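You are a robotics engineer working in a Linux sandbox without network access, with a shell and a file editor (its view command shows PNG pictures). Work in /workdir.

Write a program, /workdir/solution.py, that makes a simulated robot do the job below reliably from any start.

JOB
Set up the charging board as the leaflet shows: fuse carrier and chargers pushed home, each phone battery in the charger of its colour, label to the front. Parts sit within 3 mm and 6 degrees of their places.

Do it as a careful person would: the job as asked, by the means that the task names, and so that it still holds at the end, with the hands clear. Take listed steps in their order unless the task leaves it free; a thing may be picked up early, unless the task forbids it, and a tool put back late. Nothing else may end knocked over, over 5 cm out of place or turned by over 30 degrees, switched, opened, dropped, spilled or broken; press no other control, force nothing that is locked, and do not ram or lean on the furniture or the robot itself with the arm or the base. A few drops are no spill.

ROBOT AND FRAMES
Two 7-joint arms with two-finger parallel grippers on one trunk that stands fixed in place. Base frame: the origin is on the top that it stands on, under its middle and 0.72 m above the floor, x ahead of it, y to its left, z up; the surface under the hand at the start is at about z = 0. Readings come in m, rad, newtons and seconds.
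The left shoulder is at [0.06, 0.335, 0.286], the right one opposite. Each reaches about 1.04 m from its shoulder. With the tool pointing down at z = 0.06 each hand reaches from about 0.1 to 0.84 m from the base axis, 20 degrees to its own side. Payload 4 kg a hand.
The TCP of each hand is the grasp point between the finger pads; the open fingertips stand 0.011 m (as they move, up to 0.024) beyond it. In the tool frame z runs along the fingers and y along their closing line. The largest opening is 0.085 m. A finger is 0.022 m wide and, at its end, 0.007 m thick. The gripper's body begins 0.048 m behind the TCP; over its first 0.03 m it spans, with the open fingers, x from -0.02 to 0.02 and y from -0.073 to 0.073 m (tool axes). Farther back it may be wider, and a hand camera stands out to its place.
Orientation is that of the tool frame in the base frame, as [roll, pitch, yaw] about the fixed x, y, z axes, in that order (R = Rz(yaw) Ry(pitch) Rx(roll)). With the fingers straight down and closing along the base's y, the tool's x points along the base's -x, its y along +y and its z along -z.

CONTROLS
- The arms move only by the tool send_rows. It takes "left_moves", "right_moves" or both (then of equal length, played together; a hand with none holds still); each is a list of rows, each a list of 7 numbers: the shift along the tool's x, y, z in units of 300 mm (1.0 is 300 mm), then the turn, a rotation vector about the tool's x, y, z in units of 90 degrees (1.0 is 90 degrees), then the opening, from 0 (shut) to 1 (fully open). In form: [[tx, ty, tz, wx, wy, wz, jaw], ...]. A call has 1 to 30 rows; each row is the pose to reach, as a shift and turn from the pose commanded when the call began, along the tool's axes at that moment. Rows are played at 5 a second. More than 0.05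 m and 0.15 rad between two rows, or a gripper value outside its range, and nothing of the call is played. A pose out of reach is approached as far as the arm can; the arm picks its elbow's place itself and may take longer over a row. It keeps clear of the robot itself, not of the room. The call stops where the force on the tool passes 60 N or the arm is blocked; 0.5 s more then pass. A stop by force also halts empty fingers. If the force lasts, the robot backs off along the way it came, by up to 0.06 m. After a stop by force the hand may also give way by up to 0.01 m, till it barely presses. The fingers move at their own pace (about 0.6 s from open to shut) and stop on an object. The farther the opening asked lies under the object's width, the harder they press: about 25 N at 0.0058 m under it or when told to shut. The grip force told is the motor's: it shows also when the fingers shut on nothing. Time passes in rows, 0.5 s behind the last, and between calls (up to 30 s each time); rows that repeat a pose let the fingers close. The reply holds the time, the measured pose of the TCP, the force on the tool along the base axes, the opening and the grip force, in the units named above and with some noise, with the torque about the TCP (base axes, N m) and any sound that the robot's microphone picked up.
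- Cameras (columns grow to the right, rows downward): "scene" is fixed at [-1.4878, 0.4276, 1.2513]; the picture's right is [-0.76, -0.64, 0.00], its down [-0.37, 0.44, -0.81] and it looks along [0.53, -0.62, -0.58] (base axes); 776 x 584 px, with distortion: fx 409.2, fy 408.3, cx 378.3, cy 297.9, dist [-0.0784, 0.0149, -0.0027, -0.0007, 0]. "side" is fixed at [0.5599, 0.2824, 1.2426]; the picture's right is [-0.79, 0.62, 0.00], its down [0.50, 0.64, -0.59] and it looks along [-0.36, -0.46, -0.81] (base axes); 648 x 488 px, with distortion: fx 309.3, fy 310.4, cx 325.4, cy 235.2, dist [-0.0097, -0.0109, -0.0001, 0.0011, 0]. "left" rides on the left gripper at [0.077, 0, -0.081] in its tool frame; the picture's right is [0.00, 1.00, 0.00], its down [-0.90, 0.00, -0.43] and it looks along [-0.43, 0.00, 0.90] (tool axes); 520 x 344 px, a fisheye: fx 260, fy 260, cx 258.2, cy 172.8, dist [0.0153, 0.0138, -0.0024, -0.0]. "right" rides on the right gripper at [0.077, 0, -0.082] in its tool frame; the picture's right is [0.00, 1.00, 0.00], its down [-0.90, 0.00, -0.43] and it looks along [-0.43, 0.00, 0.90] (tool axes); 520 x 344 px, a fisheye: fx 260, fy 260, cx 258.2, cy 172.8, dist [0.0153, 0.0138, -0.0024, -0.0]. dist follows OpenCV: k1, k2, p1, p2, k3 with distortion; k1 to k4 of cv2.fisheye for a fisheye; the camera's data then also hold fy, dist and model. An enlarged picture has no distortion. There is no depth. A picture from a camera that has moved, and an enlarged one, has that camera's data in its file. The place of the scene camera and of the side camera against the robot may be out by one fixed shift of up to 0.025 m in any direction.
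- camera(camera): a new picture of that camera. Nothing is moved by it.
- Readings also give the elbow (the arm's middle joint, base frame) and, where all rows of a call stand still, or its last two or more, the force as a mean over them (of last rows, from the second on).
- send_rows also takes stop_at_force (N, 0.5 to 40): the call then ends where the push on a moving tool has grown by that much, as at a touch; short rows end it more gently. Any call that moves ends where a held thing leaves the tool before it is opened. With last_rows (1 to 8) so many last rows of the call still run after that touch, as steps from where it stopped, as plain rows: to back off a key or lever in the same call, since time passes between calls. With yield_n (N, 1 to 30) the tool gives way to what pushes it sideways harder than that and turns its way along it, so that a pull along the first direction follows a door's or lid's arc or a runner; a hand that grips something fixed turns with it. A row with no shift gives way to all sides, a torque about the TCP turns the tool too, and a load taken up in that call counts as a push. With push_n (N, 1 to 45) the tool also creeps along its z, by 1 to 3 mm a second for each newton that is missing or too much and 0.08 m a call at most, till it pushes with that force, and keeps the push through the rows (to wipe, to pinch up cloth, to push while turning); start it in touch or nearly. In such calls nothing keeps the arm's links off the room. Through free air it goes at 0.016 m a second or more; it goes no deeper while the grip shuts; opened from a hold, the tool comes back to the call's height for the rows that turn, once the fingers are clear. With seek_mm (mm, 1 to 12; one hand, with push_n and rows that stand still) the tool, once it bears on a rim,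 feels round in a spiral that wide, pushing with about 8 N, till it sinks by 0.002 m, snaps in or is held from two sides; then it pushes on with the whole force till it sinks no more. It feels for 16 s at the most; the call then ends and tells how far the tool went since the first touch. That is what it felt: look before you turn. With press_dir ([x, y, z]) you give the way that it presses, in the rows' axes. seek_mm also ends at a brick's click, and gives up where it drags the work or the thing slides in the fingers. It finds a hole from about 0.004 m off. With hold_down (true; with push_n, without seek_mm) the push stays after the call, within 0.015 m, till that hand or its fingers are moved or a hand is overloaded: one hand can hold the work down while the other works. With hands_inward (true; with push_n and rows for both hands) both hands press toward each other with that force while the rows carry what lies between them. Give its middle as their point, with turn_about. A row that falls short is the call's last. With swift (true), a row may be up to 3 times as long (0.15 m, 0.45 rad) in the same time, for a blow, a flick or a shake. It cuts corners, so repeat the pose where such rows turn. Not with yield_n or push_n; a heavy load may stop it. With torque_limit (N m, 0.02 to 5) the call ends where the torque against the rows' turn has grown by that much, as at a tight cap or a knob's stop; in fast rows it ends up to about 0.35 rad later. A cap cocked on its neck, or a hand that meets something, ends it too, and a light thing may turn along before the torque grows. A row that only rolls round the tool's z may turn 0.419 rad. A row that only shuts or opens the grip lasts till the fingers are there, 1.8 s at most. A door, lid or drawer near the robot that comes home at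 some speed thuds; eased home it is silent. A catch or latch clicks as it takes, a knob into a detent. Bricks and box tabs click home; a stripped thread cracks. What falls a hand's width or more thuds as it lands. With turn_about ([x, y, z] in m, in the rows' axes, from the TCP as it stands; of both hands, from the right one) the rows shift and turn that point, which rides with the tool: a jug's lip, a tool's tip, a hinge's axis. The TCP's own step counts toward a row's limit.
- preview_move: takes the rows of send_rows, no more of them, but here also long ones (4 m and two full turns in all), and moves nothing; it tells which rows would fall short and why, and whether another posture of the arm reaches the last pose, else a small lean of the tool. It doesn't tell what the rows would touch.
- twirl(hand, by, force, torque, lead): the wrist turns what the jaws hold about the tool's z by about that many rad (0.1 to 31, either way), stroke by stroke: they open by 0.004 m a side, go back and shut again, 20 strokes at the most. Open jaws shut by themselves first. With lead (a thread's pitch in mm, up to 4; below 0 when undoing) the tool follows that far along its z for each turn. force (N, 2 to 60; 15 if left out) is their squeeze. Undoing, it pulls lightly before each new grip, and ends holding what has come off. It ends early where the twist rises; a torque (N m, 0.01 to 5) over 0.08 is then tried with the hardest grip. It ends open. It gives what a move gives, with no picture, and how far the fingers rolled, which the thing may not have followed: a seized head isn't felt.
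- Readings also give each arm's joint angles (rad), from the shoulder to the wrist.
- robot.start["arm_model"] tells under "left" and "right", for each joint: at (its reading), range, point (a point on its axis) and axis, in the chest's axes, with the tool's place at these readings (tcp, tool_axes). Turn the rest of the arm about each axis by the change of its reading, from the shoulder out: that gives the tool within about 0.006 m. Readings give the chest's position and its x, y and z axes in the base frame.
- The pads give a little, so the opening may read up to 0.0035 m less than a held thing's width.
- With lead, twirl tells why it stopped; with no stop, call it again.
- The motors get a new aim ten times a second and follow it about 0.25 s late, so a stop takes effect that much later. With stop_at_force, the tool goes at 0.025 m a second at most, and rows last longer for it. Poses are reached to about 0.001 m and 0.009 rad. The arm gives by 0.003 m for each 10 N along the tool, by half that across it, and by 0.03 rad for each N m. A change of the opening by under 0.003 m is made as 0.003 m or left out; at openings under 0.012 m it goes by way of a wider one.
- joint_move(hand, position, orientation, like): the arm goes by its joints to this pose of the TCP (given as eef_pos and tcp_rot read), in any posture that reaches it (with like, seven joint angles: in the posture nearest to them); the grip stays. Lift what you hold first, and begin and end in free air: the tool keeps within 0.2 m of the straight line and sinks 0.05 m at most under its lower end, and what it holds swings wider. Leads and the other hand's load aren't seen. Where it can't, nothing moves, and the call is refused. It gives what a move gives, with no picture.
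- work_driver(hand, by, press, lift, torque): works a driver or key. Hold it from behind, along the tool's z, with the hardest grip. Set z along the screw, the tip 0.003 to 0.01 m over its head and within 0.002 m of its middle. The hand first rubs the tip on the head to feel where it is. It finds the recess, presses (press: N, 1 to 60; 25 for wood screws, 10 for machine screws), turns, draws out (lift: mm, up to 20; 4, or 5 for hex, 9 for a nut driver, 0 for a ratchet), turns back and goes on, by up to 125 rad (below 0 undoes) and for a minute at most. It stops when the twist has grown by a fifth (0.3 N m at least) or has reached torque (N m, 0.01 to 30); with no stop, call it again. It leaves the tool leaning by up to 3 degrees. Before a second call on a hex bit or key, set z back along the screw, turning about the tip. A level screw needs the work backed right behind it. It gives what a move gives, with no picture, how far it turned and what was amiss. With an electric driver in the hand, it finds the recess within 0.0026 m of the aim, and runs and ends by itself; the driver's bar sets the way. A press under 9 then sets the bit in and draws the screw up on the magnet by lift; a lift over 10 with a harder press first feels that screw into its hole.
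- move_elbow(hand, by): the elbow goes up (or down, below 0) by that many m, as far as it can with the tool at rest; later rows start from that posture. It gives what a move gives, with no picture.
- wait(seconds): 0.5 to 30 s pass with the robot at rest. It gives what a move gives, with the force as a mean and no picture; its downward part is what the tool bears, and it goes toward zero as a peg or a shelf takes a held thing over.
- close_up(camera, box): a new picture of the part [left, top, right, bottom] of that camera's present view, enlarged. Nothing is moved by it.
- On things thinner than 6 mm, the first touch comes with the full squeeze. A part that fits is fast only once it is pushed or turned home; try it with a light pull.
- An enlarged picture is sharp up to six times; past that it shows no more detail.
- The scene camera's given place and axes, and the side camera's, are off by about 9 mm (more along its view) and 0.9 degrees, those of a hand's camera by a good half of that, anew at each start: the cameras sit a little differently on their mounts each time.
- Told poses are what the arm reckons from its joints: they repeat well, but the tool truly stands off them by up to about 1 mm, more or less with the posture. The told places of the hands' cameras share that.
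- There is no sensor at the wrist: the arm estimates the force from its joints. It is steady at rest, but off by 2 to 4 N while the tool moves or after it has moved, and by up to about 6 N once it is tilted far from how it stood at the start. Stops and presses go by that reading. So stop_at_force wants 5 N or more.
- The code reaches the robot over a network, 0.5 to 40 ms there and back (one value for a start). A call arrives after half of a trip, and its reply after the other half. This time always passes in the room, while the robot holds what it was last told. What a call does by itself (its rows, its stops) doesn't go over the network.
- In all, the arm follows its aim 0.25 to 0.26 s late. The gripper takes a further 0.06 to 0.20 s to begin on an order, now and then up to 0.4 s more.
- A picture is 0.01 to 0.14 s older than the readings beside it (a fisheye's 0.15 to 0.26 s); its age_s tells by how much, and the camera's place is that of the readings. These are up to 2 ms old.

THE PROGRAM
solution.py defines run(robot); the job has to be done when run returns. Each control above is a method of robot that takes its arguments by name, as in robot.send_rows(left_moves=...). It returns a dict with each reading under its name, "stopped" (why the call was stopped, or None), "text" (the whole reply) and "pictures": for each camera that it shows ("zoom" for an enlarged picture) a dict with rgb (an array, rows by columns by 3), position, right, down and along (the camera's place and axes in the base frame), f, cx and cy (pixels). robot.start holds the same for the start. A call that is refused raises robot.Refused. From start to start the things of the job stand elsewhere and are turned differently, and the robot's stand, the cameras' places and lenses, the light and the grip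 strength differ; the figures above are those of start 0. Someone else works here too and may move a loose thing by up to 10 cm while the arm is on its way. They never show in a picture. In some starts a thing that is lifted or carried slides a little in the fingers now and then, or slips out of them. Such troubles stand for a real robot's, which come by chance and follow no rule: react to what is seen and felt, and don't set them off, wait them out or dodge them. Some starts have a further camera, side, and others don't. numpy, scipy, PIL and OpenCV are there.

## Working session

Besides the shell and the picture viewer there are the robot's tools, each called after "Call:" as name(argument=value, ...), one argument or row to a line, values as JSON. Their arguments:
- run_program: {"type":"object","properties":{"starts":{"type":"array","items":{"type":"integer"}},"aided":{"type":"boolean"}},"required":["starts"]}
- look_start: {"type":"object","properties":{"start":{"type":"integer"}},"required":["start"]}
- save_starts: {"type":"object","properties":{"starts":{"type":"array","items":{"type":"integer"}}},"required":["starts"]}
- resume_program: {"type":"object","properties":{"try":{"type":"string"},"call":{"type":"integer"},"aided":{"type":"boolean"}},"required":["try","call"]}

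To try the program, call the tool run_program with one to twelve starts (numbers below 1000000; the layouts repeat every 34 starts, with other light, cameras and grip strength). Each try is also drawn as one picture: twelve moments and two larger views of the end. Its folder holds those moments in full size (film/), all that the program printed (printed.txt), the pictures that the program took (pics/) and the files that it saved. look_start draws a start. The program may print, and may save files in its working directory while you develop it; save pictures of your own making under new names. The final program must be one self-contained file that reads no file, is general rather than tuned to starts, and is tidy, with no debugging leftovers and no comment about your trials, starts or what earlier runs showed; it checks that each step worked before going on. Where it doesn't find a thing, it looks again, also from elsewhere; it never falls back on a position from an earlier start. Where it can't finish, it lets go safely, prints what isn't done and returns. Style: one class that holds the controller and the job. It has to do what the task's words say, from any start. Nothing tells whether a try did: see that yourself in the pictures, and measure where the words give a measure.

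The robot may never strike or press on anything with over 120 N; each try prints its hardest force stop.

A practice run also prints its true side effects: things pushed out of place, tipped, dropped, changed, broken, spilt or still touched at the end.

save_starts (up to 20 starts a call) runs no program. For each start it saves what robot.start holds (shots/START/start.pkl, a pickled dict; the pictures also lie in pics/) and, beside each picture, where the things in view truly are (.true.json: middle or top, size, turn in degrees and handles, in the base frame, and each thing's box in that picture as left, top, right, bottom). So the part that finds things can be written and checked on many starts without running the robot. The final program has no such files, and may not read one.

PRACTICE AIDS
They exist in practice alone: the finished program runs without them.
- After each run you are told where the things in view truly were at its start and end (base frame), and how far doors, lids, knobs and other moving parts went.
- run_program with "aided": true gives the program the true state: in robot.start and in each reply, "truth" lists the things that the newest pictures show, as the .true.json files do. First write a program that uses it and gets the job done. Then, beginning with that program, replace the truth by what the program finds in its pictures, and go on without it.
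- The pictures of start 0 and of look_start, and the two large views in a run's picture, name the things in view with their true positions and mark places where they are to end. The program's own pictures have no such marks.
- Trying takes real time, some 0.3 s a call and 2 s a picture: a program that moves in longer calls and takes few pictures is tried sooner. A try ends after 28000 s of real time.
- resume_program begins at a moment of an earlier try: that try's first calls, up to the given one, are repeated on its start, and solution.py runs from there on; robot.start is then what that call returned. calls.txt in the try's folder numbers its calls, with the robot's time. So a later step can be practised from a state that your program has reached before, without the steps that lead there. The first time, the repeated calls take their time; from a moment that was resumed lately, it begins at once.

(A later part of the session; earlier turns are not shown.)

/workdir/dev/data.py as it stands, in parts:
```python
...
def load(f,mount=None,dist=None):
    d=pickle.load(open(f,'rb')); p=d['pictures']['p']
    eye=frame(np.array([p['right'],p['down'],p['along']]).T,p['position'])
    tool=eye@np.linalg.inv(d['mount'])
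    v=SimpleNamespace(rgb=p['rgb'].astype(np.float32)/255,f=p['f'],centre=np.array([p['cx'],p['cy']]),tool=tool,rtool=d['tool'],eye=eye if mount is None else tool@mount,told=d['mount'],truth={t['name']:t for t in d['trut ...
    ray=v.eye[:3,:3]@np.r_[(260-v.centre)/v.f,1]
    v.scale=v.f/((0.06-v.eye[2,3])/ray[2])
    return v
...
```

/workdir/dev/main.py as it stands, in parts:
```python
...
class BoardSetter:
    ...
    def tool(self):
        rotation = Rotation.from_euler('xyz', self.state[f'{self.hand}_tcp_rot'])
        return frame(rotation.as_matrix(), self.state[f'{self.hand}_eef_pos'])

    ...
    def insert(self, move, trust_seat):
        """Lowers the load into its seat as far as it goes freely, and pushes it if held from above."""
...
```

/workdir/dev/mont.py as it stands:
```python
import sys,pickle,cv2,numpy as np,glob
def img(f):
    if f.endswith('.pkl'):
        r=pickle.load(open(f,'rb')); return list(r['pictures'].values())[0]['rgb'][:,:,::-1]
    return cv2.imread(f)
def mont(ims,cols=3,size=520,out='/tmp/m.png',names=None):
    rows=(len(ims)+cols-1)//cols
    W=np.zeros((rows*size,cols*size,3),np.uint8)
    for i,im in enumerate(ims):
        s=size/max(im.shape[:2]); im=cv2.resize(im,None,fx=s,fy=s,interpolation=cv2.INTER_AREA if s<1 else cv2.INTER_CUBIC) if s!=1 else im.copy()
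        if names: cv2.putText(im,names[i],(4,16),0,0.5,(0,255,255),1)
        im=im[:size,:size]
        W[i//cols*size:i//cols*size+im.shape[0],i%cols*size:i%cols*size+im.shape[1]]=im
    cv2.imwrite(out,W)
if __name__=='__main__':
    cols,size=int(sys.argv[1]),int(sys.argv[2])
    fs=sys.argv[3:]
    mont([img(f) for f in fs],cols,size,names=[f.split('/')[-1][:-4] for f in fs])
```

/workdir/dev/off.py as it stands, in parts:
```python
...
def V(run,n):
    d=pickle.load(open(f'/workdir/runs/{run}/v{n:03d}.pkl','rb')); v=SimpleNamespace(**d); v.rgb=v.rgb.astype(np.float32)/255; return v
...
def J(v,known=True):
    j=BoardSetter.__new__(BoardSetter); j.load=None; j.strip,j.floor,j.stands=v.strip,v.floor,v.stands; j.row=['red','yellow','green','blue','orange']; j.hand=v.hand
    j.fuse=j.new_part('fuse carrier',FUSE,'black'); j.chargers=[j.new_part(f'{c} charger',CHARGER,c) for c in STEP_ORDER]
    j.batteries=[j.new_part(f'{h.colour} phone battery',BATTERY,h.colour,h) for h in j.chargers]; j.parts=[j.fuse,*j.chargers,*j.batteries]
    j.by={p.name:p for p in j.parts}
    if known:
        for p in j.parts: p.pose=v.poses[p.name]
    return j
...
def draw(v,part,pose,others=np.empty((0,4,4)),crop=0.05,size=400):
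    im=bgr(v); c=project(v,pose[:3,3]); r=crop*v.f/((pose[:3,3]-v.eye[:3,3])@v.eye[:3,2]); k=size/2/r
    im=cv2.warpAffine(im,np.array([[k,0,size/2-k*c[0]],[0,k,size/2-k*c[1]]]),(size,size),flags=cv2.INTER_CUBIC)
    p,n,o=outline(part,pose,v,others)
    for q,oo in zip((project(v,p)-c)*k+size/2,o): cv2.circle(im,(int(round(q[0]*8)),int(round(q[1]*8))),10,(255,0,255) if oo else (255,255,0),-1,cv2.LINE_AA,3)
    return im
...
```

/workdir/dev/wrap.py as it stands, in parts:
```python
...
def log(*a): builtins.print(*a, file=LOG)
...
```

```bash
cd /workdir && L=runs/018_start20/log.txt; grep "plan\|check_grip\|check_seat\|DONE\|PRINT\|seek" $L | cut -c1-220 | tail -32
```

```text
  fit 7.0s DONE blue charger offset [ 0.5 -0.9 -0.7][-0.   1.2  0.2] TRUE [461. -78.  69.] yaw 0.0 tilt 0
  plan 0.3s green charger left cost 2.4 open 68.0 rest False grip [ 0. -0. 17.][180.   0. -90.] target [461.1 -10.7  73.3][ 0.   0.  -0.1]
  check_grip 0.1s grip [-0.1 -0.9 17.3][-179.9    0.2  -90. ] c[460.5  -9.9 152.2] TRUE [460. -11. 153.] yaw 0.0 tilt 0
  check_seat 0.0s True home [461.4 -11.4  73.3][ 0.   0.  -0.1]
PRINT green charger: the arm fell short (None); looking again
  fit 9.4s DONE green charger offset [ 0.4 -0.3 -0.5][0.4 0.5 0.2] TRUE [461. -12.  69.] yaw 0.0 tilt 0
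  plan 0.2s yellow phone battery right cost 1.7 open 19.8 rest False grip [ 0.   0.  27.5][180.   0.  90.] target [470.1  54.5 110.2][0.3 0.4 0.1]
  check_grip 0.1s grip [ 0.1 -0.2 27.2][180.    0.3  89.9] c[470.2  54.3 149.1] TRUE [470.  54. 149.] yaw 0.0 tilt 0
  check_seat 0.0s True home [469.   54.3 110.2][ 0.3  0.4 -0.1]
  fit 2.6s DONE yellow phone battery offset [ 0.5 -0.2  0.1][-0.1  0.7 -0.5] TRUE [469.  54. 111.] yaw 0.0 tilt 0
  plan 0.2s red phone battery right cost 2.1 open 19.8 rest False grip [ 0.  -0.  27.5][180.   0. -90.] target [469.6 122.  109.9][-0.1  0.6 -0.4]
  check_grip 0.1s grip [-0.1 -1.1 30.5][-179.9   -0.1  -90.1] c[469.3 122.8 184.7] TRUE [469. 121. 189.] yaw 0.0 tilt 1
  check_seat 0.0s True home [469.1 121.2 109.8][-0.1  0.6 -0.3]
  fit 2.7s DONE red phone battery offset [ 0.4 -0.4  0.2][ 0.   0.4 -0.2] TRUE [469. 120. 111.] yaw 0.0 tilt 0
  plan 0.2s orange phone battery right cost 2.0 open 19.8 rest False grip [ 0.  -0.  27.5][180.   0. -90.] target [ 470.  -142.4  109.9][-0.2  1.  -0.1]
  check_grip 0.1s grip [ 0.  -0.9 27. ][179.9   0.1 -90.1] c[ 469.9 -141.9  187.6] TRUE [ 470. -143.  188.] yaw 0.0 tilt 1
  check_seat 0.0s True home [ 469.6 -143.1  109.8][-0.2  1.  -0.1]
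  fit 2.5s DONE orange phone battery offset [ 0.1 -0.3  0.4][ 0.1  0.4 -0. ] TRUE [ 469. -144.  111.] yaw 0.0 tilt 0
  plan 0.2s blue phone battery right cost 1.9 open 19.8 rest False grip [ 0.   0.  27.5][180.   0.  90.] target [470.3 -77.5 109.9][-0.   1.2  0.1]
  check_grip 0.1s grip [ 0.   0.5 27.4][180.   0.  90.] c[470.3 -77.9 188.5] TRUE [470. -78. 190.] yaw 0.0 tilt 1
  check_seat 0.0s False home [470.3 -77.5 109.9][-0.   1.2  0.1]
PRINT blue phone battery: its seat is not where it was; looking again
  check_grip 0.1s grip [ 0.2  1.1 26.8][-179.8    0.3   89.9] c[ 323.  -248.3  188.5] TRUE [ 323. -248.  190.] yaw 0.0 tilt 0
  plan 0.2s blue phone battery right cost 1.9 open 48.0 rest False grip [ 7.1  0.  26.5][180.   0. 180.] target [470.3 -77.5 109.9][-0.   1.2  0.1]
  check_grip 0.1s grip [ 5.2 -0.2 28.2][179.9   0.4 180. ] c[470.9 -77.9 185.1] TRUE [470. -78. 187.] yaw 0.0 tilt 1
  check_seat 0.0s True home [469.5 -77.3 109.8][-0.   1.2  0.1]
  fit 5.1s DONE blue phone battery offset [-0.1  0.1  0.3][-0.1  0.1  0.4] TRUE [469. -77. 111.] yaw 0.0 tilt 0
  plan 0.2s green phone battery right cost 1.9 open 19.8 rest False grip [ 0.   0.  27.5][180.   0.  90.] target [470.1 -12.  110.2][0.4 0.5 0.1]
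  check_grip 0.1s grip [ 0.3  0.3 26.3][-179.8    0.2   89.9] c[470.7 -13.2 189. ] TRUE [471. -13. 190.] yaw 0.0 tilt 0
  check_seat 0.0s True home [468.7 -11.5 110.1][0.4 0.5 0.1]
  fit 2.5s DONE green phone battery offset [0.3 0.3 0.2][-0.2  0.4 -0.1] TRUE [469. -11. 111.] yaw 0.0 tilt 0
PRINT The charging board is set up.
```

```bash
cd /workdir && L=runs/018_start20/log.txt; grep -B8 "check_grip" $L | grep "snap\|inhand\|check_grip" | awk '/snap/{printf "\n%s ",$3} /inhand/{gsub(/[][]/," ");printf "%s(%s) ",$2,$5} /check_grip/{sub(/.* c\[/,"c[");printf "%s",$0}'; echo; grep -A4 "push_n" $L | cut -c1-150 | sed -n 1,12p; grep "remeasure.*False" $L | cut -c1-170; python3 - <<'E'
import sys,re; sys.path.insert(0,'dev')
from off import *
t=open('runs/018_start20/log.txt').read()
ids=[int(x) for x in re.findall(r'snap \S+ v(\d+)\n +inhand',t)]
ims=[];sel=[ids[i] for i in(1,2,3,8,9,11,13,14)]
for n in sel:
    v=V('018_start20',n); j=J(v); p=j.by[v.load[0]]; p.held=True
    ims.append(draw(v,p,v.tool@inv(v.load[1]),crop=0.055,size=390))
mont(ims,4,390,names=[str(n) for n in sel])
E
```

```text
v051 0.20(106.9) 0.20(106.6) 0.20(100.) 0.15(96.2) 0.14(93.2) 0.14(88.5) 0.12(86.4) c[285.2 -73.7 108.7] TRUE [296. -85. 108.] yaw 60.0 tilt 88
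v055 0.30(112.5) 0.36(109.3) 0.28(106.) 0.19(102.2) 0.20(98.2) 0.18(93.8) 0.15(89.7) c[ 460.3 -195.3  109.3] TRUE [ 460. -194.  114.] yaw -179.0 tilt 2
v059 0.28(113.) 0.24(111.2) 0.10(105.6) 0.11(101.3) 0.11(96.8) 0.17(90.9) 0.15(88.8) c[ 459.3 -195.8  113. ] TRUE [ 459. -197.  114.] yaw 0.0 tilt 1
v066 0.10(129.5) 0.07(125.1) 0.17(121.6) 0.22(117.2) 0.57(110.5) 0.60(110.1) 0.61(109.8) c[461.6  56.8 109.8] TRUE [460.  57. 111.] yaw 0.0 tilt 0
v073 0.52(151.9) 0.51(151.7) 0.51(151.5) 0.15(139.3) 0.11(135.8) 0.06(131.9) 0.09(127.8) c[460.6 121.9 151.9] TRUE [460. 121. 153.] yaw 0.0 tilt 0
v081 0.61(148.5) 0.63(148.3) 0.64(148.1) 0.23(144.2) 0.13(137.9) 0.07(135.2) 0.11(130.4) c[ 460.4 -141.2  148.1] TRUE [ 459. -141.  149.] yaw 0.0 tilt 1
v089 0.52(152.) 0.53(151.8) 0.25(146.6) 0.09(140.6) 0.09(137.5) 0.12(133.9) 0.05(127.2) c[461.9 -75.7 151.8] TRUE [461. -76. 153.] yaw 0.0 tilt 1
v097 0.48(152.6) 0.49(152.2) 0.48(152.) 0.17(140.) 0.11(135.8) 0.12(132.1) 0.10(128.6) c[460.5  -9.9 152.2] TRUE [460. -11. 153.] yaw 0.0 tilt 0
v105 0.28(149.1) 0.21(144.9) 0.22(140.9) 0.21(136.8) 0.20(133.1) 0.24(129.) 0.25(125.2) c[470.2  54.3 149.1] TRUE [470.  54. 149.] yaw 0.0 tilt 0
v111 0.38(188.1) 0.39(184.7) 0.39(180.8) 0.33(176.7) 0.25(172.7) 0.24(168.6) 0.20(164.3) c[469.3 122.8 184.7] TRUE [469. 121. 189.] yaw 0.0 tilt 1
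v117 0.46(187.6) 0.40(184.) 0.26(179.8) 0.23(175.8) 0.29(171.6) 0.21(167.) 0.18(162.9) c[ 469.9 -141.9  187.6] TRUE [ 470. -143.  188.] yaw 0.0 tilt 1
v123 0.17(189.) 0.13(184.3) 0.11(180.8) 0.11(176.9) 0.10(173.1) 0.11(168.6) 0.12(164.6) c[470.3 -77.9 188.5] TRUE [470. -78. 190.] yaw 0.0 tilt 1
v124 0.44(188.5) 0.37(185.2) 0.34(180.7) 0.33(176.4) 0.32(172.8) 0.28(168.5) 0.29(164.5) c[ 323.  -248.3  188.5] TRUE [ 323. -248.  190.] yaw 0.0 tilt 0
v130 0.77(185.8) 0.78(185.1) 0.45(181.2) 0.39(177.9) 0.32(171.1) 0.34(167.5) 0.31(165.8) c[470.9 -77.9 185.1] TRUE [470. -78. 187.] yaw 0.0 tilt 1
v136 0.31(189.) 0.24(185.5) 0.24(181.3) 0.23(177.1) 0.17(173.1) 0.18(169.3) 0.19(165.2) c[470.7 -13.2 189. ] TRUE [471. -13. 190.] yaw 0.0 tilt 0
    .287 364.6 8 r [ 460.6 -195.    88. ] F [-8.7, 1.0, 28.6] w16.0 q [-0.1  0.6 -0.6  1.9  0.5  0.7 -2.3] el0.63 {'push_n': 30} ['heard: snap']
    .288 366.4 1 r [ 460.5 -195.1   88.5] F [-1.6, 2.1, -0.5] w29.6 q [-0.1  0.6 -0.5  1.9  0.5  0.7 -2.3] el0.63  
    .289 367.7 4 r [ 460.6 -196.    99.7] F [-2.3, 2.5, -1.2] w29.6 q [-0.1  0.6 -0.6  1.9  0.5  0.8 -2.3] el0.63  
  insert FAILED RuntimeError('the arm fell short (None)')
PRINT fuse carrier: the arm fell short (None); looking again
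--
    .327 422.6 8 l [460.4  55.6 107.5] F [-6.2, 5.8, 26.8] w41.6 q [ 0.1  0.8 -0.9  1.7  0.8  1.   1.9] el0.58 {'push_n': 30} ['heard: snap']
    .328 424.0 1 l [460.2  55.6 106.9] F [-1.0, 0.5, -0.9] w60.0 q [ 0.1  0.8 -0.9  1.7  0.8  1.   1.9] el0.58  
    .329 425.3 4 l [459.   55.5 117.4] F [0.2, 0.3, -1.8] w60.0 q [ 0.1  0.8 -0.9  1.6  0.7  1.   1.9] el0.58  
  insert FAILED RuntimeError('the arm fell short (None)')
PRINT yellow charger: the arm fell short (None); looking again
--
  remeasure 0.0s blue charger False 0.27 [461.6 -77.5  72.6][-0.   1.2  0.1] c[461.5 -77.5  68.1] TRUE [461. -78.  69.] yaw 0.0 tilt 0
```

View /tmp/m.png

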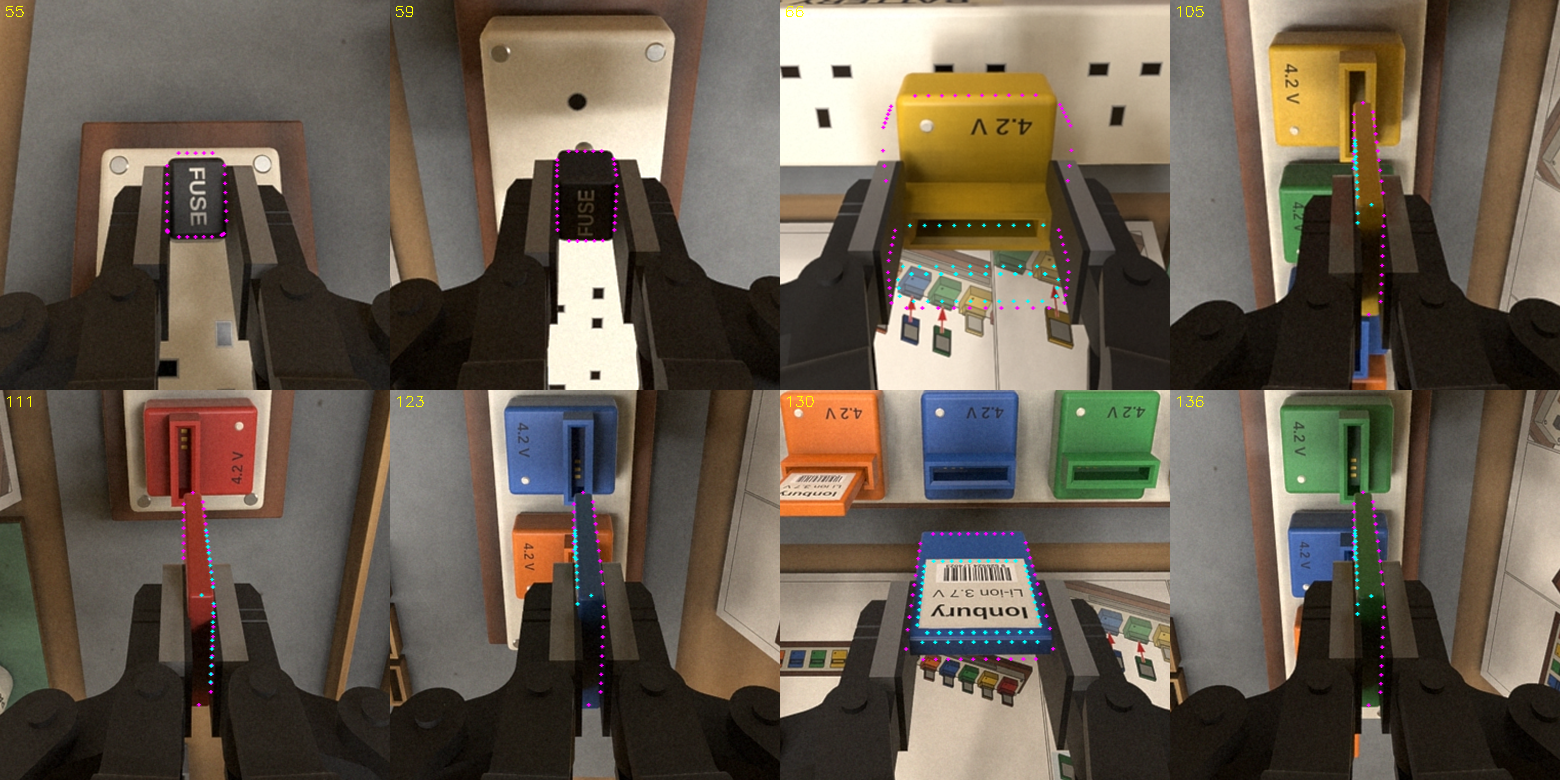

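```bash
cd /workdir && wc -l dev/main.py && sed -n 1,420p dev/main.py
```

```text
1143 dev/main.py
"""Sets up the charging board: the fuse carrier, the chargers, then a phone battery in each charger.

Poses are 4 x 4 matrices in the base frame. A box is the matrix that maps the cube of corners
(+-1, +-1, +-1) onto it. With all in place, the frames of the strip and of the parts have x away
from the robot and z up. A step that did not work raises RuntimeError.
"""
from itertools import permutations, product
from types import SimpleNamespace

import cv2
import numpy as np
from numpy.linalg import inv, norm
from scipy.optimize import least_squares
from scipy.spatial import cKDTree
from scipy.spatial.transform import Rotation

MM = 0.001
X, Y, Z = np.eye(3)
CUBE = np.array([[*corner, 1] for corner in product((-1, 1), repeat=3)]).T

# The robot.
SIDES = {'left': 1, 'right': -1}
DOWN = np.diag([-1.0, 1.0, -1.0])
OPEN = 85 * MM
UPPER_ARM, FOREARM, HAND = 0.4208, 0.3145, 0.3095
JOINT_LIMITS = np.array([3.054, 2.199, 3.054, 2.53, 3.054, 2.042, 3.054])

# The kit. The strip's frame lies on its top face, in the middle socket.
STEP_ORDER = ('yellow', 'red', 'orange', 'blue', 'green')
PAINTS = {'red': (358, 11, 0.45), 'orange': (23, 9, 0.68), 'yellow': (48, 10, 0.5),
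          'green': (128, 30, 0.33), 'blue': (219, 18, 0.42)}  # hue, its spread, least saturation
PITCH = 66 * MM
STRIP_HEIGHT = 50 * MM
PIN_PLACES = ((-11.1, -11.1), (-11.1, 11.1), (11.1, 0))
HOLES = np.array([[x, y + 66 * k, 0] for k in range(-2, 3) for x, y in PIN_PLACES]
                 + [[0.3, -186, 0]]) * MM
SCREWS = np.array([[x, y, 0] for x in (-29.6, 30.4) for y in (-207, 167)]) * MM

# The job.
ATTEMPTS = 12
HEADROOM = 25 * MM
RECOGNISED = 0.36
DETOUR_COST, WORST_COST = 4, 40


# ------------------------------------------------------------------------------------ geometry

def unit(vectors):
    return vectors / np.maximum(norm(vectors, axis=-1, keepdims=True), 1e-12)


def dot(first, second):
    return np.sum(first * second, axis=-1)


def ramp(value, low, high):
    return np.clip((value - low) / (high - low), 0, 1)


def turn(vector):
    return Rotation.from_rotvec(vector).as_matrix()


def turn_vector(pose):
    return Rotation.from_matrix(pose[..., :3, :3]).as_rotvec()


def frame(rotation=np.eye(3), place=(0, 0, 0)):
    pose = np.eye(4)
    pose[:3, :3], pose[:3, 3] = rotation, place
    return pose


def shifted(pose, shift):
    return frame(place=shift) @ pose


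def nudged(pose, step):
    return pose @ frame(turn(step[3:]), step[:3])


def carry(pose, points):
    return np.asarray(points) @ pose[:3, :3].T + pose[:3, 3]


def apart(first, second):
    """Distance and angle between two poses."""
    return norm(first[:3, 3] - second[:3, 3]), norm(turn_vector(inv(first) @ second))


def twist(start, goal):
    """The part of the turn from start to goal that is about the tool's own axis."""
    *_, z, w = Rotation.from_matrix((inv(start) @ goal)[:3, :3]).as_quat(canonical=True)
    return 2 * np.arctan2(z, w)


def between(start, goal, laps=0, stride=0.04):
    """Poses up to the goal, a row apart, with so many whole turns added about the tool's axis."""
    roll = twist(start, goal) + 2 * np.pi * laps
    swing = turn_vector(inv(start) @ goal @ frame(turn(-Z * roll)))
    shift = goal[:3, 3] - start[:3, 3]
    count = int(max(norm(shift) / stride, (norm(swing) + abs(roll)) / 0.12)) + 1
    return np.array([shifted(start @ frame(turn(swing * s) @ turn(Z * roll * s)), shift * s)
                     for s in np.arange(1, count + 1) / count])


def box(centre, size):
    """A box from its centre and size in mm."""
    return frame(np.diag(size) * MM / 2, np.multiply(centre, MM))


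def corners(boxes):
    return np.swapaxes(boxes[..., :3, :] @ CUBE, -1, -2)


def heights(boxes):
    return corners(boxes)[..., 2]


def gaps(first, second):
    """The gap between each box of one set and each of another, along their separating axes."""
    a, b = np.broadcast_arrays(first[:, None, :3], second[None, :, :3])
    edges = np.swapaxes(np.concatenate([a[..., :3], b[..., :3]], axis=-1), -1, -2)
    crossed = np.cross(edges[..., :3, None, :], edges[..., None, 3:, :])
    axes = unit(np.concatenate([edges, crossed.reshape(*a.shape[:2], 9, 3) + 1e-9], axis=-2))
    extent = np.abs(axes @ np.swapaxes(edges, -1, -2)).sum(axis=-1)
    return (np.abs(axes @ (a[..., 3:] - b[..., 3:]))[..., 0] - extent).max(axis=-1)


def entries(boxes, eye, points):
    """The share of the way from the eye to each point at which each box is entered, or infinity."""
    inverse = inv(boxes)[:, :3]
    heading = inverse[..., :3] @ (points - eye).T + 1e-12
    middle, span = -(inverse @ np.r_[eye, 1])[..., None] / heading, 1 / np.abs(heading)
    enter, leave = (middle - span).max(axis=1), (middle + span).min(axis=1)
    return np.where((0 < enter) & (enter < leave), enter, np.inf).T


# --------------------------------------------------------------------------------- arm and hand

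def posture(hand, tool):
    """Joint angles for tool poses, with the elbow up and a little out, and how awkward they are."""
    side, swivel = SIDES[hand], np.linspace(-0.55, 1.55, 15)[:, None]
    closing, fingers, place = (tool[..., None, :3, column] for column in (1, 2, 3))
    wrist = place - HAND * fingers - [0.06, 0.333 * side, 0.286]
    span, line = norm(wrist, axis=-1, keepdims=True), unit(wrist)
    along = (UPPER_ARM ** 2 - FOREARM ** 2 + span ** 2) / (2 * span)
    up = unit(Z - line[..., 2:] * line)
    outward = np.cos(swivel) * up + np.sin(swivel) * side * np.cross(up, line)
    elbow = along * line + np.sqrt(np.maximum(UPPER_ARM ** 2 - along ** 2, 1e-6)) * outward
    upper, fore = unit(elbow), unit(wrist - elbow)
    hinges = [unit(np.cross(a, b)) for a, b in ((Z, upper), (upper, fore), (fore, fingers))]
    angles = [-side * np.arctan2(upper[..., 1], upper[..., 0])]
    links = (Z, upper, fore, fingers)
    for before, link, first, second in zip(links, links[1:], hinges, hinges[1:] + [-closing]):
        angles += [np.arccos(np.clip(dot(before, link), -1, 1)),
                   side * np.arctan2(dot(np.cross(first, second), link), dot(first, second))]
    angles = np.stack(angles, axis=-1)
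    room = JOINT_LIMITS - np.abs(angles)
    cost = ((swivel[:, 0] - 0.35) ** 2 + 20 * np.sum(np.maximum(0, 0.3 - room) ** 2, axis=-1)
            + 30 * np.maximum(0, 0.5 - angles[..., 5]) ** 2 + 3 * ramp(span[..., 0], 0.68, 0.725))
    cost += 1000 * ((room.min(axis=-1) < 0.03) | (span[..., 0] > 0.725))
    best = np.argmin(cost, axis=-1)[..., None, None]
    return np.take_along_axis(angles, best, axis=-2)[..., 0, :], cost.min(axis=-1)


def strain(hand, tools):
    """The cost of working at these tool poses: by their lean, their heading and the arm's posture."""
    lean = np.arccos(np.clip(-tools[:, 2, 2], -1, 1))
    cost, usable = np.full(len(tools), np.inf), lean < 1.1
    low = tools[usable]
    arm = np.maximum(posture(hand, low)[1], posture(hand, shifted(low, Z * 0.12))[1])
    cost[usable] = (lean[usable] / 0.55) ** 2 + 0.4 * (1 + low[:, 0, 0]) + arm / 2
    return cost


def fingertip(opening):
    """How far the fingertips stand beyond the grasp point."""
    return np.interp(opening / MM, [0, 22, 34, 46, 54, 85], [24, 24, 23, 21.5, 20, 11]) * MM


def gripper(opening, closed_to=None):
    """Boxes of the hand in the tool frame, with the fingertips as far out as they get on closing."""
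    half, tip = opening / 2 / MM, fingertip(closed_to or opening) / MM
    blocks = [((69, 0, -120), (64, 60, 96)), ((-3, 0, -200), (90, 96, 236)),
              ((0, 0, -63), (40, 146, 30))]
    for side in (1, -1):
        blocks += [((0, side * (half + 3.5), tip - 19), (22, 7, 38)),
                   ((0, side * (half + 10), tip - 26), (14, 6.5, 40)),
                   ((0, side * (half + 13), tip - 58), (30, 26, 26))]
    return np.array([box(*block) for block in blocks])


# ------------------------------------------------------------------------------------ the parts

def kind_of_part(blocks, **facts):
    """A model from blocks (centre, size and edge radius in mm, whether in the part's colour)."""
    edges = []
    for index, (centre, size, radius, _) in enumerate(blocks):
        core = np.array(size) / 2 - radius
        for along, a, b in ((X, Y, Z), (Y, Z, X), (Z, X, Y)):
            count = min(round(core @ along / 1.3), 10)
            for s, t, i in product((1, -1), (1, -1), range(count)):
                point = centre + core * (s * a + t * b + along * (2 * i + 1 - count) / count * 0.92)
                edges.append([*point * MM, *along, *s * a, *t * b, radius * MM, index])
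    points, along, first, second, radius, owner = np.split(np.array(edges), [3, 6, 9, 12, 13], axis=1)
    return SimpleNamespace(
        boxes=np.array([box(centre, size) for centre, size, _, _ in blocks]),
        cores=np.array([box(centre, np.subtract(size, r / 2)) for centre, size, r, _ in blocks]),
        solid=np.array([box(centre, size) for centre, size, _, _ in blocks if min(size) > 1]),
        painted=np.array([block[3] for block in blocks]), points=points, along=along,
        faces=(first, second), radius=radius, owner=owner[:, 0].astype(int), **facts)


# bulk: size of its patch of colour; sunk: below this a stand may hide it; catch: how far short of
# home it stops without a push; push: force that seats it; headings: ways round that it enters.
FUSE = kind_of_part(
    [((0, 0, 0), (15.8, 21.8, 14), 1.5, True), ((0, 0, -16), (6, 6, 18), 2.9, False)],
    bulk=17 * MM, sunk=7.5 * MM, catch=4 * MM, push=30, headings=8)
CHARGER = kind_of_part(
    [((0, 0, 0), (54, 46, 22), 3, True), ((8.1, 0, 18), (13.6, 41.9, 14), 0, True),
     ((8.1, 0, 25), (8.9, 37.5, 0.1), 0, True), ((11.1, 0, -22.5), (8, 4, 23), 0, False),
     ((-11.1, 11.1, -20), (4, 6.4, 18), 0, False), ((-11.1, -11.1, -20), (4, 6.4, 18), 0, False)],
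    bulk=44 * MM, sunk=12 * MM, catch=8 * MM, push=30, headings=1)
BATTERY = kind_of_part(
    [((0, 0, 0), (5.8, 34, 53), 1.2, True), ((-2.9, 0, 7.5), (0.1, 29.3, 31.6), 0, False)],
    bulk=36 * MM, sunk=10 * MM, catch=0, push=10, headings=2)
LYING = [turn(axis * np.pi / 2) for axis in (Y, -Y, X, -X)]


def pinches(kind, pose):
    """Ways to pinch a part as it lies: tool pose and way out in its frame, width and cost."""
    found, patch = [], np.array(list(product(np.linspace(-0.96, 0.96, 25), repeat=2)))
    for block, closing in product(kind.solid, (X, -X, Y, -Y)):
        centre, half = block[:3, 3], np.diag(block)[:3]
        if half.min() < 2.5 * MM or abs(closing @ pose[2, :3]) > 0.7:
            continue
        up = max((a for a in (X, Y, Z, -X, -Y, -Z) if a @ closing == 0), key=pose[2, :3].dot)
        across = np.cross(closing, up)
        thick, tall, broad = np.abs([closing, up, across]) @ half
        face = centre + patch @ [up * tall, across * broad]
        depths = np.unique(np.minimum(np.array([5, 8, 11, 14, 18, 23]) * MM, 2 * tall - 1.5 * MM))
        for lean, depth, shift in product(np.radians(np.arange(-60, 61, 15)), depths,
                                          np.linspace(-0.9, 0.9, 7) * (broad + 5 * MM)):
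            along = np.sin(lean) * across - np.cos(lean) * up
            rotation = np.c_[np.cross(closing, along), closing, along]
            tip = centre + up * (tall - depth + 11 * MM * abs(np.sin(lean))) + across * shift
            local = (face - tip) @ rotation
            touched = (np.abs(local[:, 0]) < 11 * MM) & (local[:, 2] < 0) & (local[:, 2] > -0.037)
            area = touched.mean() * 4 * tall * broad / MM ** 2
            if area > 10:
                off_axis = norm(face[touched, :2].mean(axis=0))
                found.append(SimpleNamespace(
                    tool=frame(rotation, tip - along * fingertip(2 * thick)), up=up, width=2 * thick,
                    cost=(250 / area) ** 0.6 + (off_axis / (10 * MM)) ** 2))
    return found


def crowding(pinch, openings, obstacles):
    """For each opening, the cost of the hand's nearness to obstacles given in the part's frame."""
    hands = pinch.tool @ np.array([gripper(opening, pinch.width) for opening in openings])
    hands = np.stack([hands, shifted(hands, pinch.up * 12 * MM)], axis=1).reshape(-1, 4, 4)
    room = gaps(hands, obstacles).reshape(len(openings), -1, len(obstacles)).min(axis=1)
    return np.sum(np.where(room > 0.8 * MM, (2.2 * MM / np.maximum(room, 1e-6)) ** 2, np.inf), axis=1)


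# ------------------------------------------------------------------------------------- pictures

def project(view, points):
    local = carry(inv(view.eye), points)
    return local[..., :2] / np.maximum(local[..., 2:], 1e-3) * view.f + view.centre


def on_level(view, pixels, height):
    """Where the rays through these pixels meet a level plane."""
    flat = (np.reshape(pixels, (-1, 2)) - view.centre) / view.f
    rays = np.c_[flat, np.ones(len(flat))] @ view.eye[:3, :3].T
    return view.eye[:3, 3] + rays * (height - view.eye[2, 3]) / np.minimum(rays[:, 2:], -0.05)


def sample(view, layer, points):
    """The values of a layer of a picture at a table of points."""
    pixels = project(view, points).astype(np.float32)
    return cv2.remap(layer, pixels, None, cv2.INTER_LINEAR, borderMode=cv2.BORDER_REPLICATE)


def in_sight(view, points, others=np.empty((0, 4, 4))):
    """Which points lie in the picture, hidden neither by the fingers nor by the other boxes."""
    eye, pixels = view.eye[:3, 3], project(view, points)
    free = entries(np.r_[view.fingers, others], eye, points).min(axis=1)
    inside = np.all((pixels > 4) & (pixels < np.array(view.rgb.shape[1::-1]) - 5), axis=1)
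    return inside & (free > 1 - 3 * MM / norm(points - eye, axis=1))


def likeness(view, colour):
    """For each pixel, how well it shows this colour, from 0 to 1."""
    if colour not in view.layers:
        smooth = cv2.GaussianBlur(view.rgb, (0, 0), 0.8)
        hue, saturation, value = cv2.split(cv2.cvtColor(smooth, cv2.COLOR_RGB2HSV))
        if colour == 'black':
            small = cv2.resize(value * 255, None, fx=0.25, fy=0.25, interpolation=cv2.INTER_AREA)
            ground = cv2.medianBlur(small.astype(np.uint8), 2 * int(9 * MM * view.scale) + 3) / 255
            darkness = ramp(value / (cv2.resize(ground, value.shape[::-1]) + 0.01), 0.8, 0.55)
            like = darkness * ramp(saturation, 0.6, 0.4)
        else:
            middle, spread, vivid = PAINTS[colour]
            like = (ramp(np.abs((hue - middle + 180) % 360 - 180), spread + 4, spread - 2)
                    * ramp(saturation, vivid - 0.12, vivid + 0.05) * ramp(value, 0.04, 0.1))
        view.layers[colour] = like.astype(np.float32)
    return view.layers[colour]


def dark_spots(view):
    """Pixels of small dark marks on a bright ground."""
    grey = cv2.GaussianBlur(view.rgb.mean(axis=2), (0, 0), 0.7)
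    size = int(14 * MM * view.scale) | 1
    depth = 1 - grey / (cv2.morphologyEx(grey, cv2.MORPH_CLOSE, np.ones((size, size))) + 1e-3)
    _, labels, stats, _ = cv2.connectedComponentsWithStats((depth > 0.25).astype(np.uint8))
    spots = []
    for index, (left, top, wide, high, area) in enumerate(stats[1:], 1):
        border = min(left, top, grey.shape[1] - left - wide, grey.shape[0] - top - high)
        compact = area > 0.4 * wide * high and max(wide, high) < 4 * min(wide, high)
        if border > 2 and compact and 8 < area / (view.scale * MM) ** 2 < 160:
            window = np.s_[top - 2:top + high + 2, left - 2:left + wide + 2]
            near = cv2.dilate((labels[window] == index).astype(np.uint8), np.ones((5, 5))) > 0
            weight = ramp(depth[window] / np.percentile(depth[window][near], 85), 0.3, 0.8) * near
            moments = cv2.moments(weight.astype(np.float32))
            spots.append(np.array([moments['m10'], moments['m01']]) / moments['m00']
                         + [left - 2, top - 2])
    return np.reshape(spots, (-1, 2))


def match_strip(view, height):
    """How many of the strip's holes and screws a picture shows, and the strip's pose by them."""
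    seen = on_level(view, dark_spots(view), height) @ [1, 1j, 0]
    marks = np.r_[HOLES, SCREWS] @ [1, 1j, 0]
    a, b = np.nonzero(np.triu(np.abs(marks[:, None] - marks) > 0.15))
    factor = (seen[:, None, None] - seen[None, :, None]) / (marks[a] - marks[b])
    first, second, pair = np.nonzero(np.abs(np.abs(factor) - 1) < 0.12)
    if not len(first):
        return 0, None
    factor = factor[first, second, pair]
    origin = seen[first] - factor * marks[a[pair]]
    placed = origin[:, None] + factor[:, None] * marks
    miss, _ = cKDTree(np.c_[seen.real, seen.imag]).query(
        np.stack([placed.real, placed.imag], axis=-1), distance_upper_bound=4 * MM)
    votes = np.sum(1 - ramp(miss, 0, 4 * MM) ** 2, axis=1)
    best, eye = np.argmax(votes), view.eye[:3, 3]
    place = eye + ([origin[best].real, origin[best].imag, height] - eye) / abs(factor[best])
    return votes[best], frame(turn(Z * np.angle(factor[best])), place)


def match_holes(view, strip, slack):
    """Holes of the strip and their pixels, all off their expected places by about the same shift."""
    spots = dark_spots(view)
    offset = carry(inv(strip), on_level(view, spots, strip[2, 3]))[:, None] - HOLES
    spot, hole = np.nonzero(norm(offset, axis=2) < slack)
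    if len(spot):
        offset = offset[spot, hole]
        agree = 1 - ramp(norm(offset[:, None] - offset, axis=2), 0, slack / 4) ** 2
        keep = agree[np.argmax(agree.sum(axis=1) - norm(offset, axis=1) / slack)] > 0
        spot, hole = spot[keep], hole[keep]
    return HOLES[hole], spots[spot]


def adjust(views, strip):
    """The camera's error on its mount and the strip's pose that explain the holes in all pictures."""
    told, matches, step = [view.eye for view in views], [], np.zeros(10)

    def unpack(step):
        return nudged(np.eye(4), step[:6]), nudged(strip, np.r_[step[6:9], 0, 0, step[9]])

    def misses(step):
        (error, board), sways = unpack(step), step[10:].reshape(-1, 6)
        terms = [step[:6] / np.repeat([0.02, 0.04], 3), (sways / np.repeat([0.0008, 0.003], 3)).ravel()]
        for view, eye, (holes, spots), sway in zip(views, told, matches, sways):
            view.eye = nudged(eye, sway) @ error
            terms.append((project(view, carry(board, holes)) - spots).ravel() / view.scale / (0.1 * MM))
        return np.concatenate(terms)

    for view in views:
        error, board = unpack(step)
        view.eye = view.eye @ error
        matches.append(match_holes(view, board, 22 * MM))
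        step = least_squares(misses, np.r_[step, np.zeros(6)], loss='soft_l1', x_scale=MM, ftol=1e-3).x
    fit = least_squares(misses, step, loss='cauchy', x_scale=MM, f_scale=2, ftol=1e-4)
    if sum(len(holes) >= 3 for holes, _ in matches) < 6 or np.median(np.abs(fit.fun)) > 3:
        raise RuntimeError('the pictures of the strip do not agree')
    return unpack(fit.x)


def read_row(view):
    """The colours of the evenly spaced chargers in the leaflet's drawing, left to right, or None."""
    places, colours = [], []
    for colour in PAINTS:
        mask = cv2.morphologyEx(likeness(view, colour), cv2.MORPH_OPEN, np.ones((3, 3))) > 0.3
        mask = cv2.morphologyEx(mask.astype(np.uint8), cv2.MORPH_CLOSE, np.ones((5, 5)))
        _, _, stats, centres = cv2.connectedComponentsWithStats(mask)
        for area, centre in zip(stats[1:, 4] / (view.scale * MM) ** 2, centres[1:]):
            if 10 < area < 250:
                places.append(centre)
                colours.append(colour)
    row, least, places = None, 0.15, np.array(places)
    for left, right in permutations(places, 2):
        pitch = norm(right - left) / 4
        if (left - right)[0] > 3.5 * pitch and 6 * MM < pitch / view.scale < 25 * MM:
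            miss = norm(np.linspace(left, right, 5)[:, None] - places, axis=2) / pitch
            found = [colours[index] for index in miss.argmin(axis=1)]
            if len(set(found)) == 5 and miss.min(axis=1).max() < least:
                row, least = found, miss.min(axis=1).max()
    return row


def outline(part, pose, view, others):
    """Points on the edges of a part that a picture shows, their normals, and which bound its colour."""
    kind, eye = part.kind, carry(inv(pose), view.eye[:3, 3])
    ray, (a, b) = unit(kind.points - eye), kind.faces
    normal = unit(np.cross(kind.along, ray))
    normal *= np.sign(dot(normal, a + b))[:, None]
    rim = (dot(normal, a) >= 0) & (dot(normal, b) >= 0)
```

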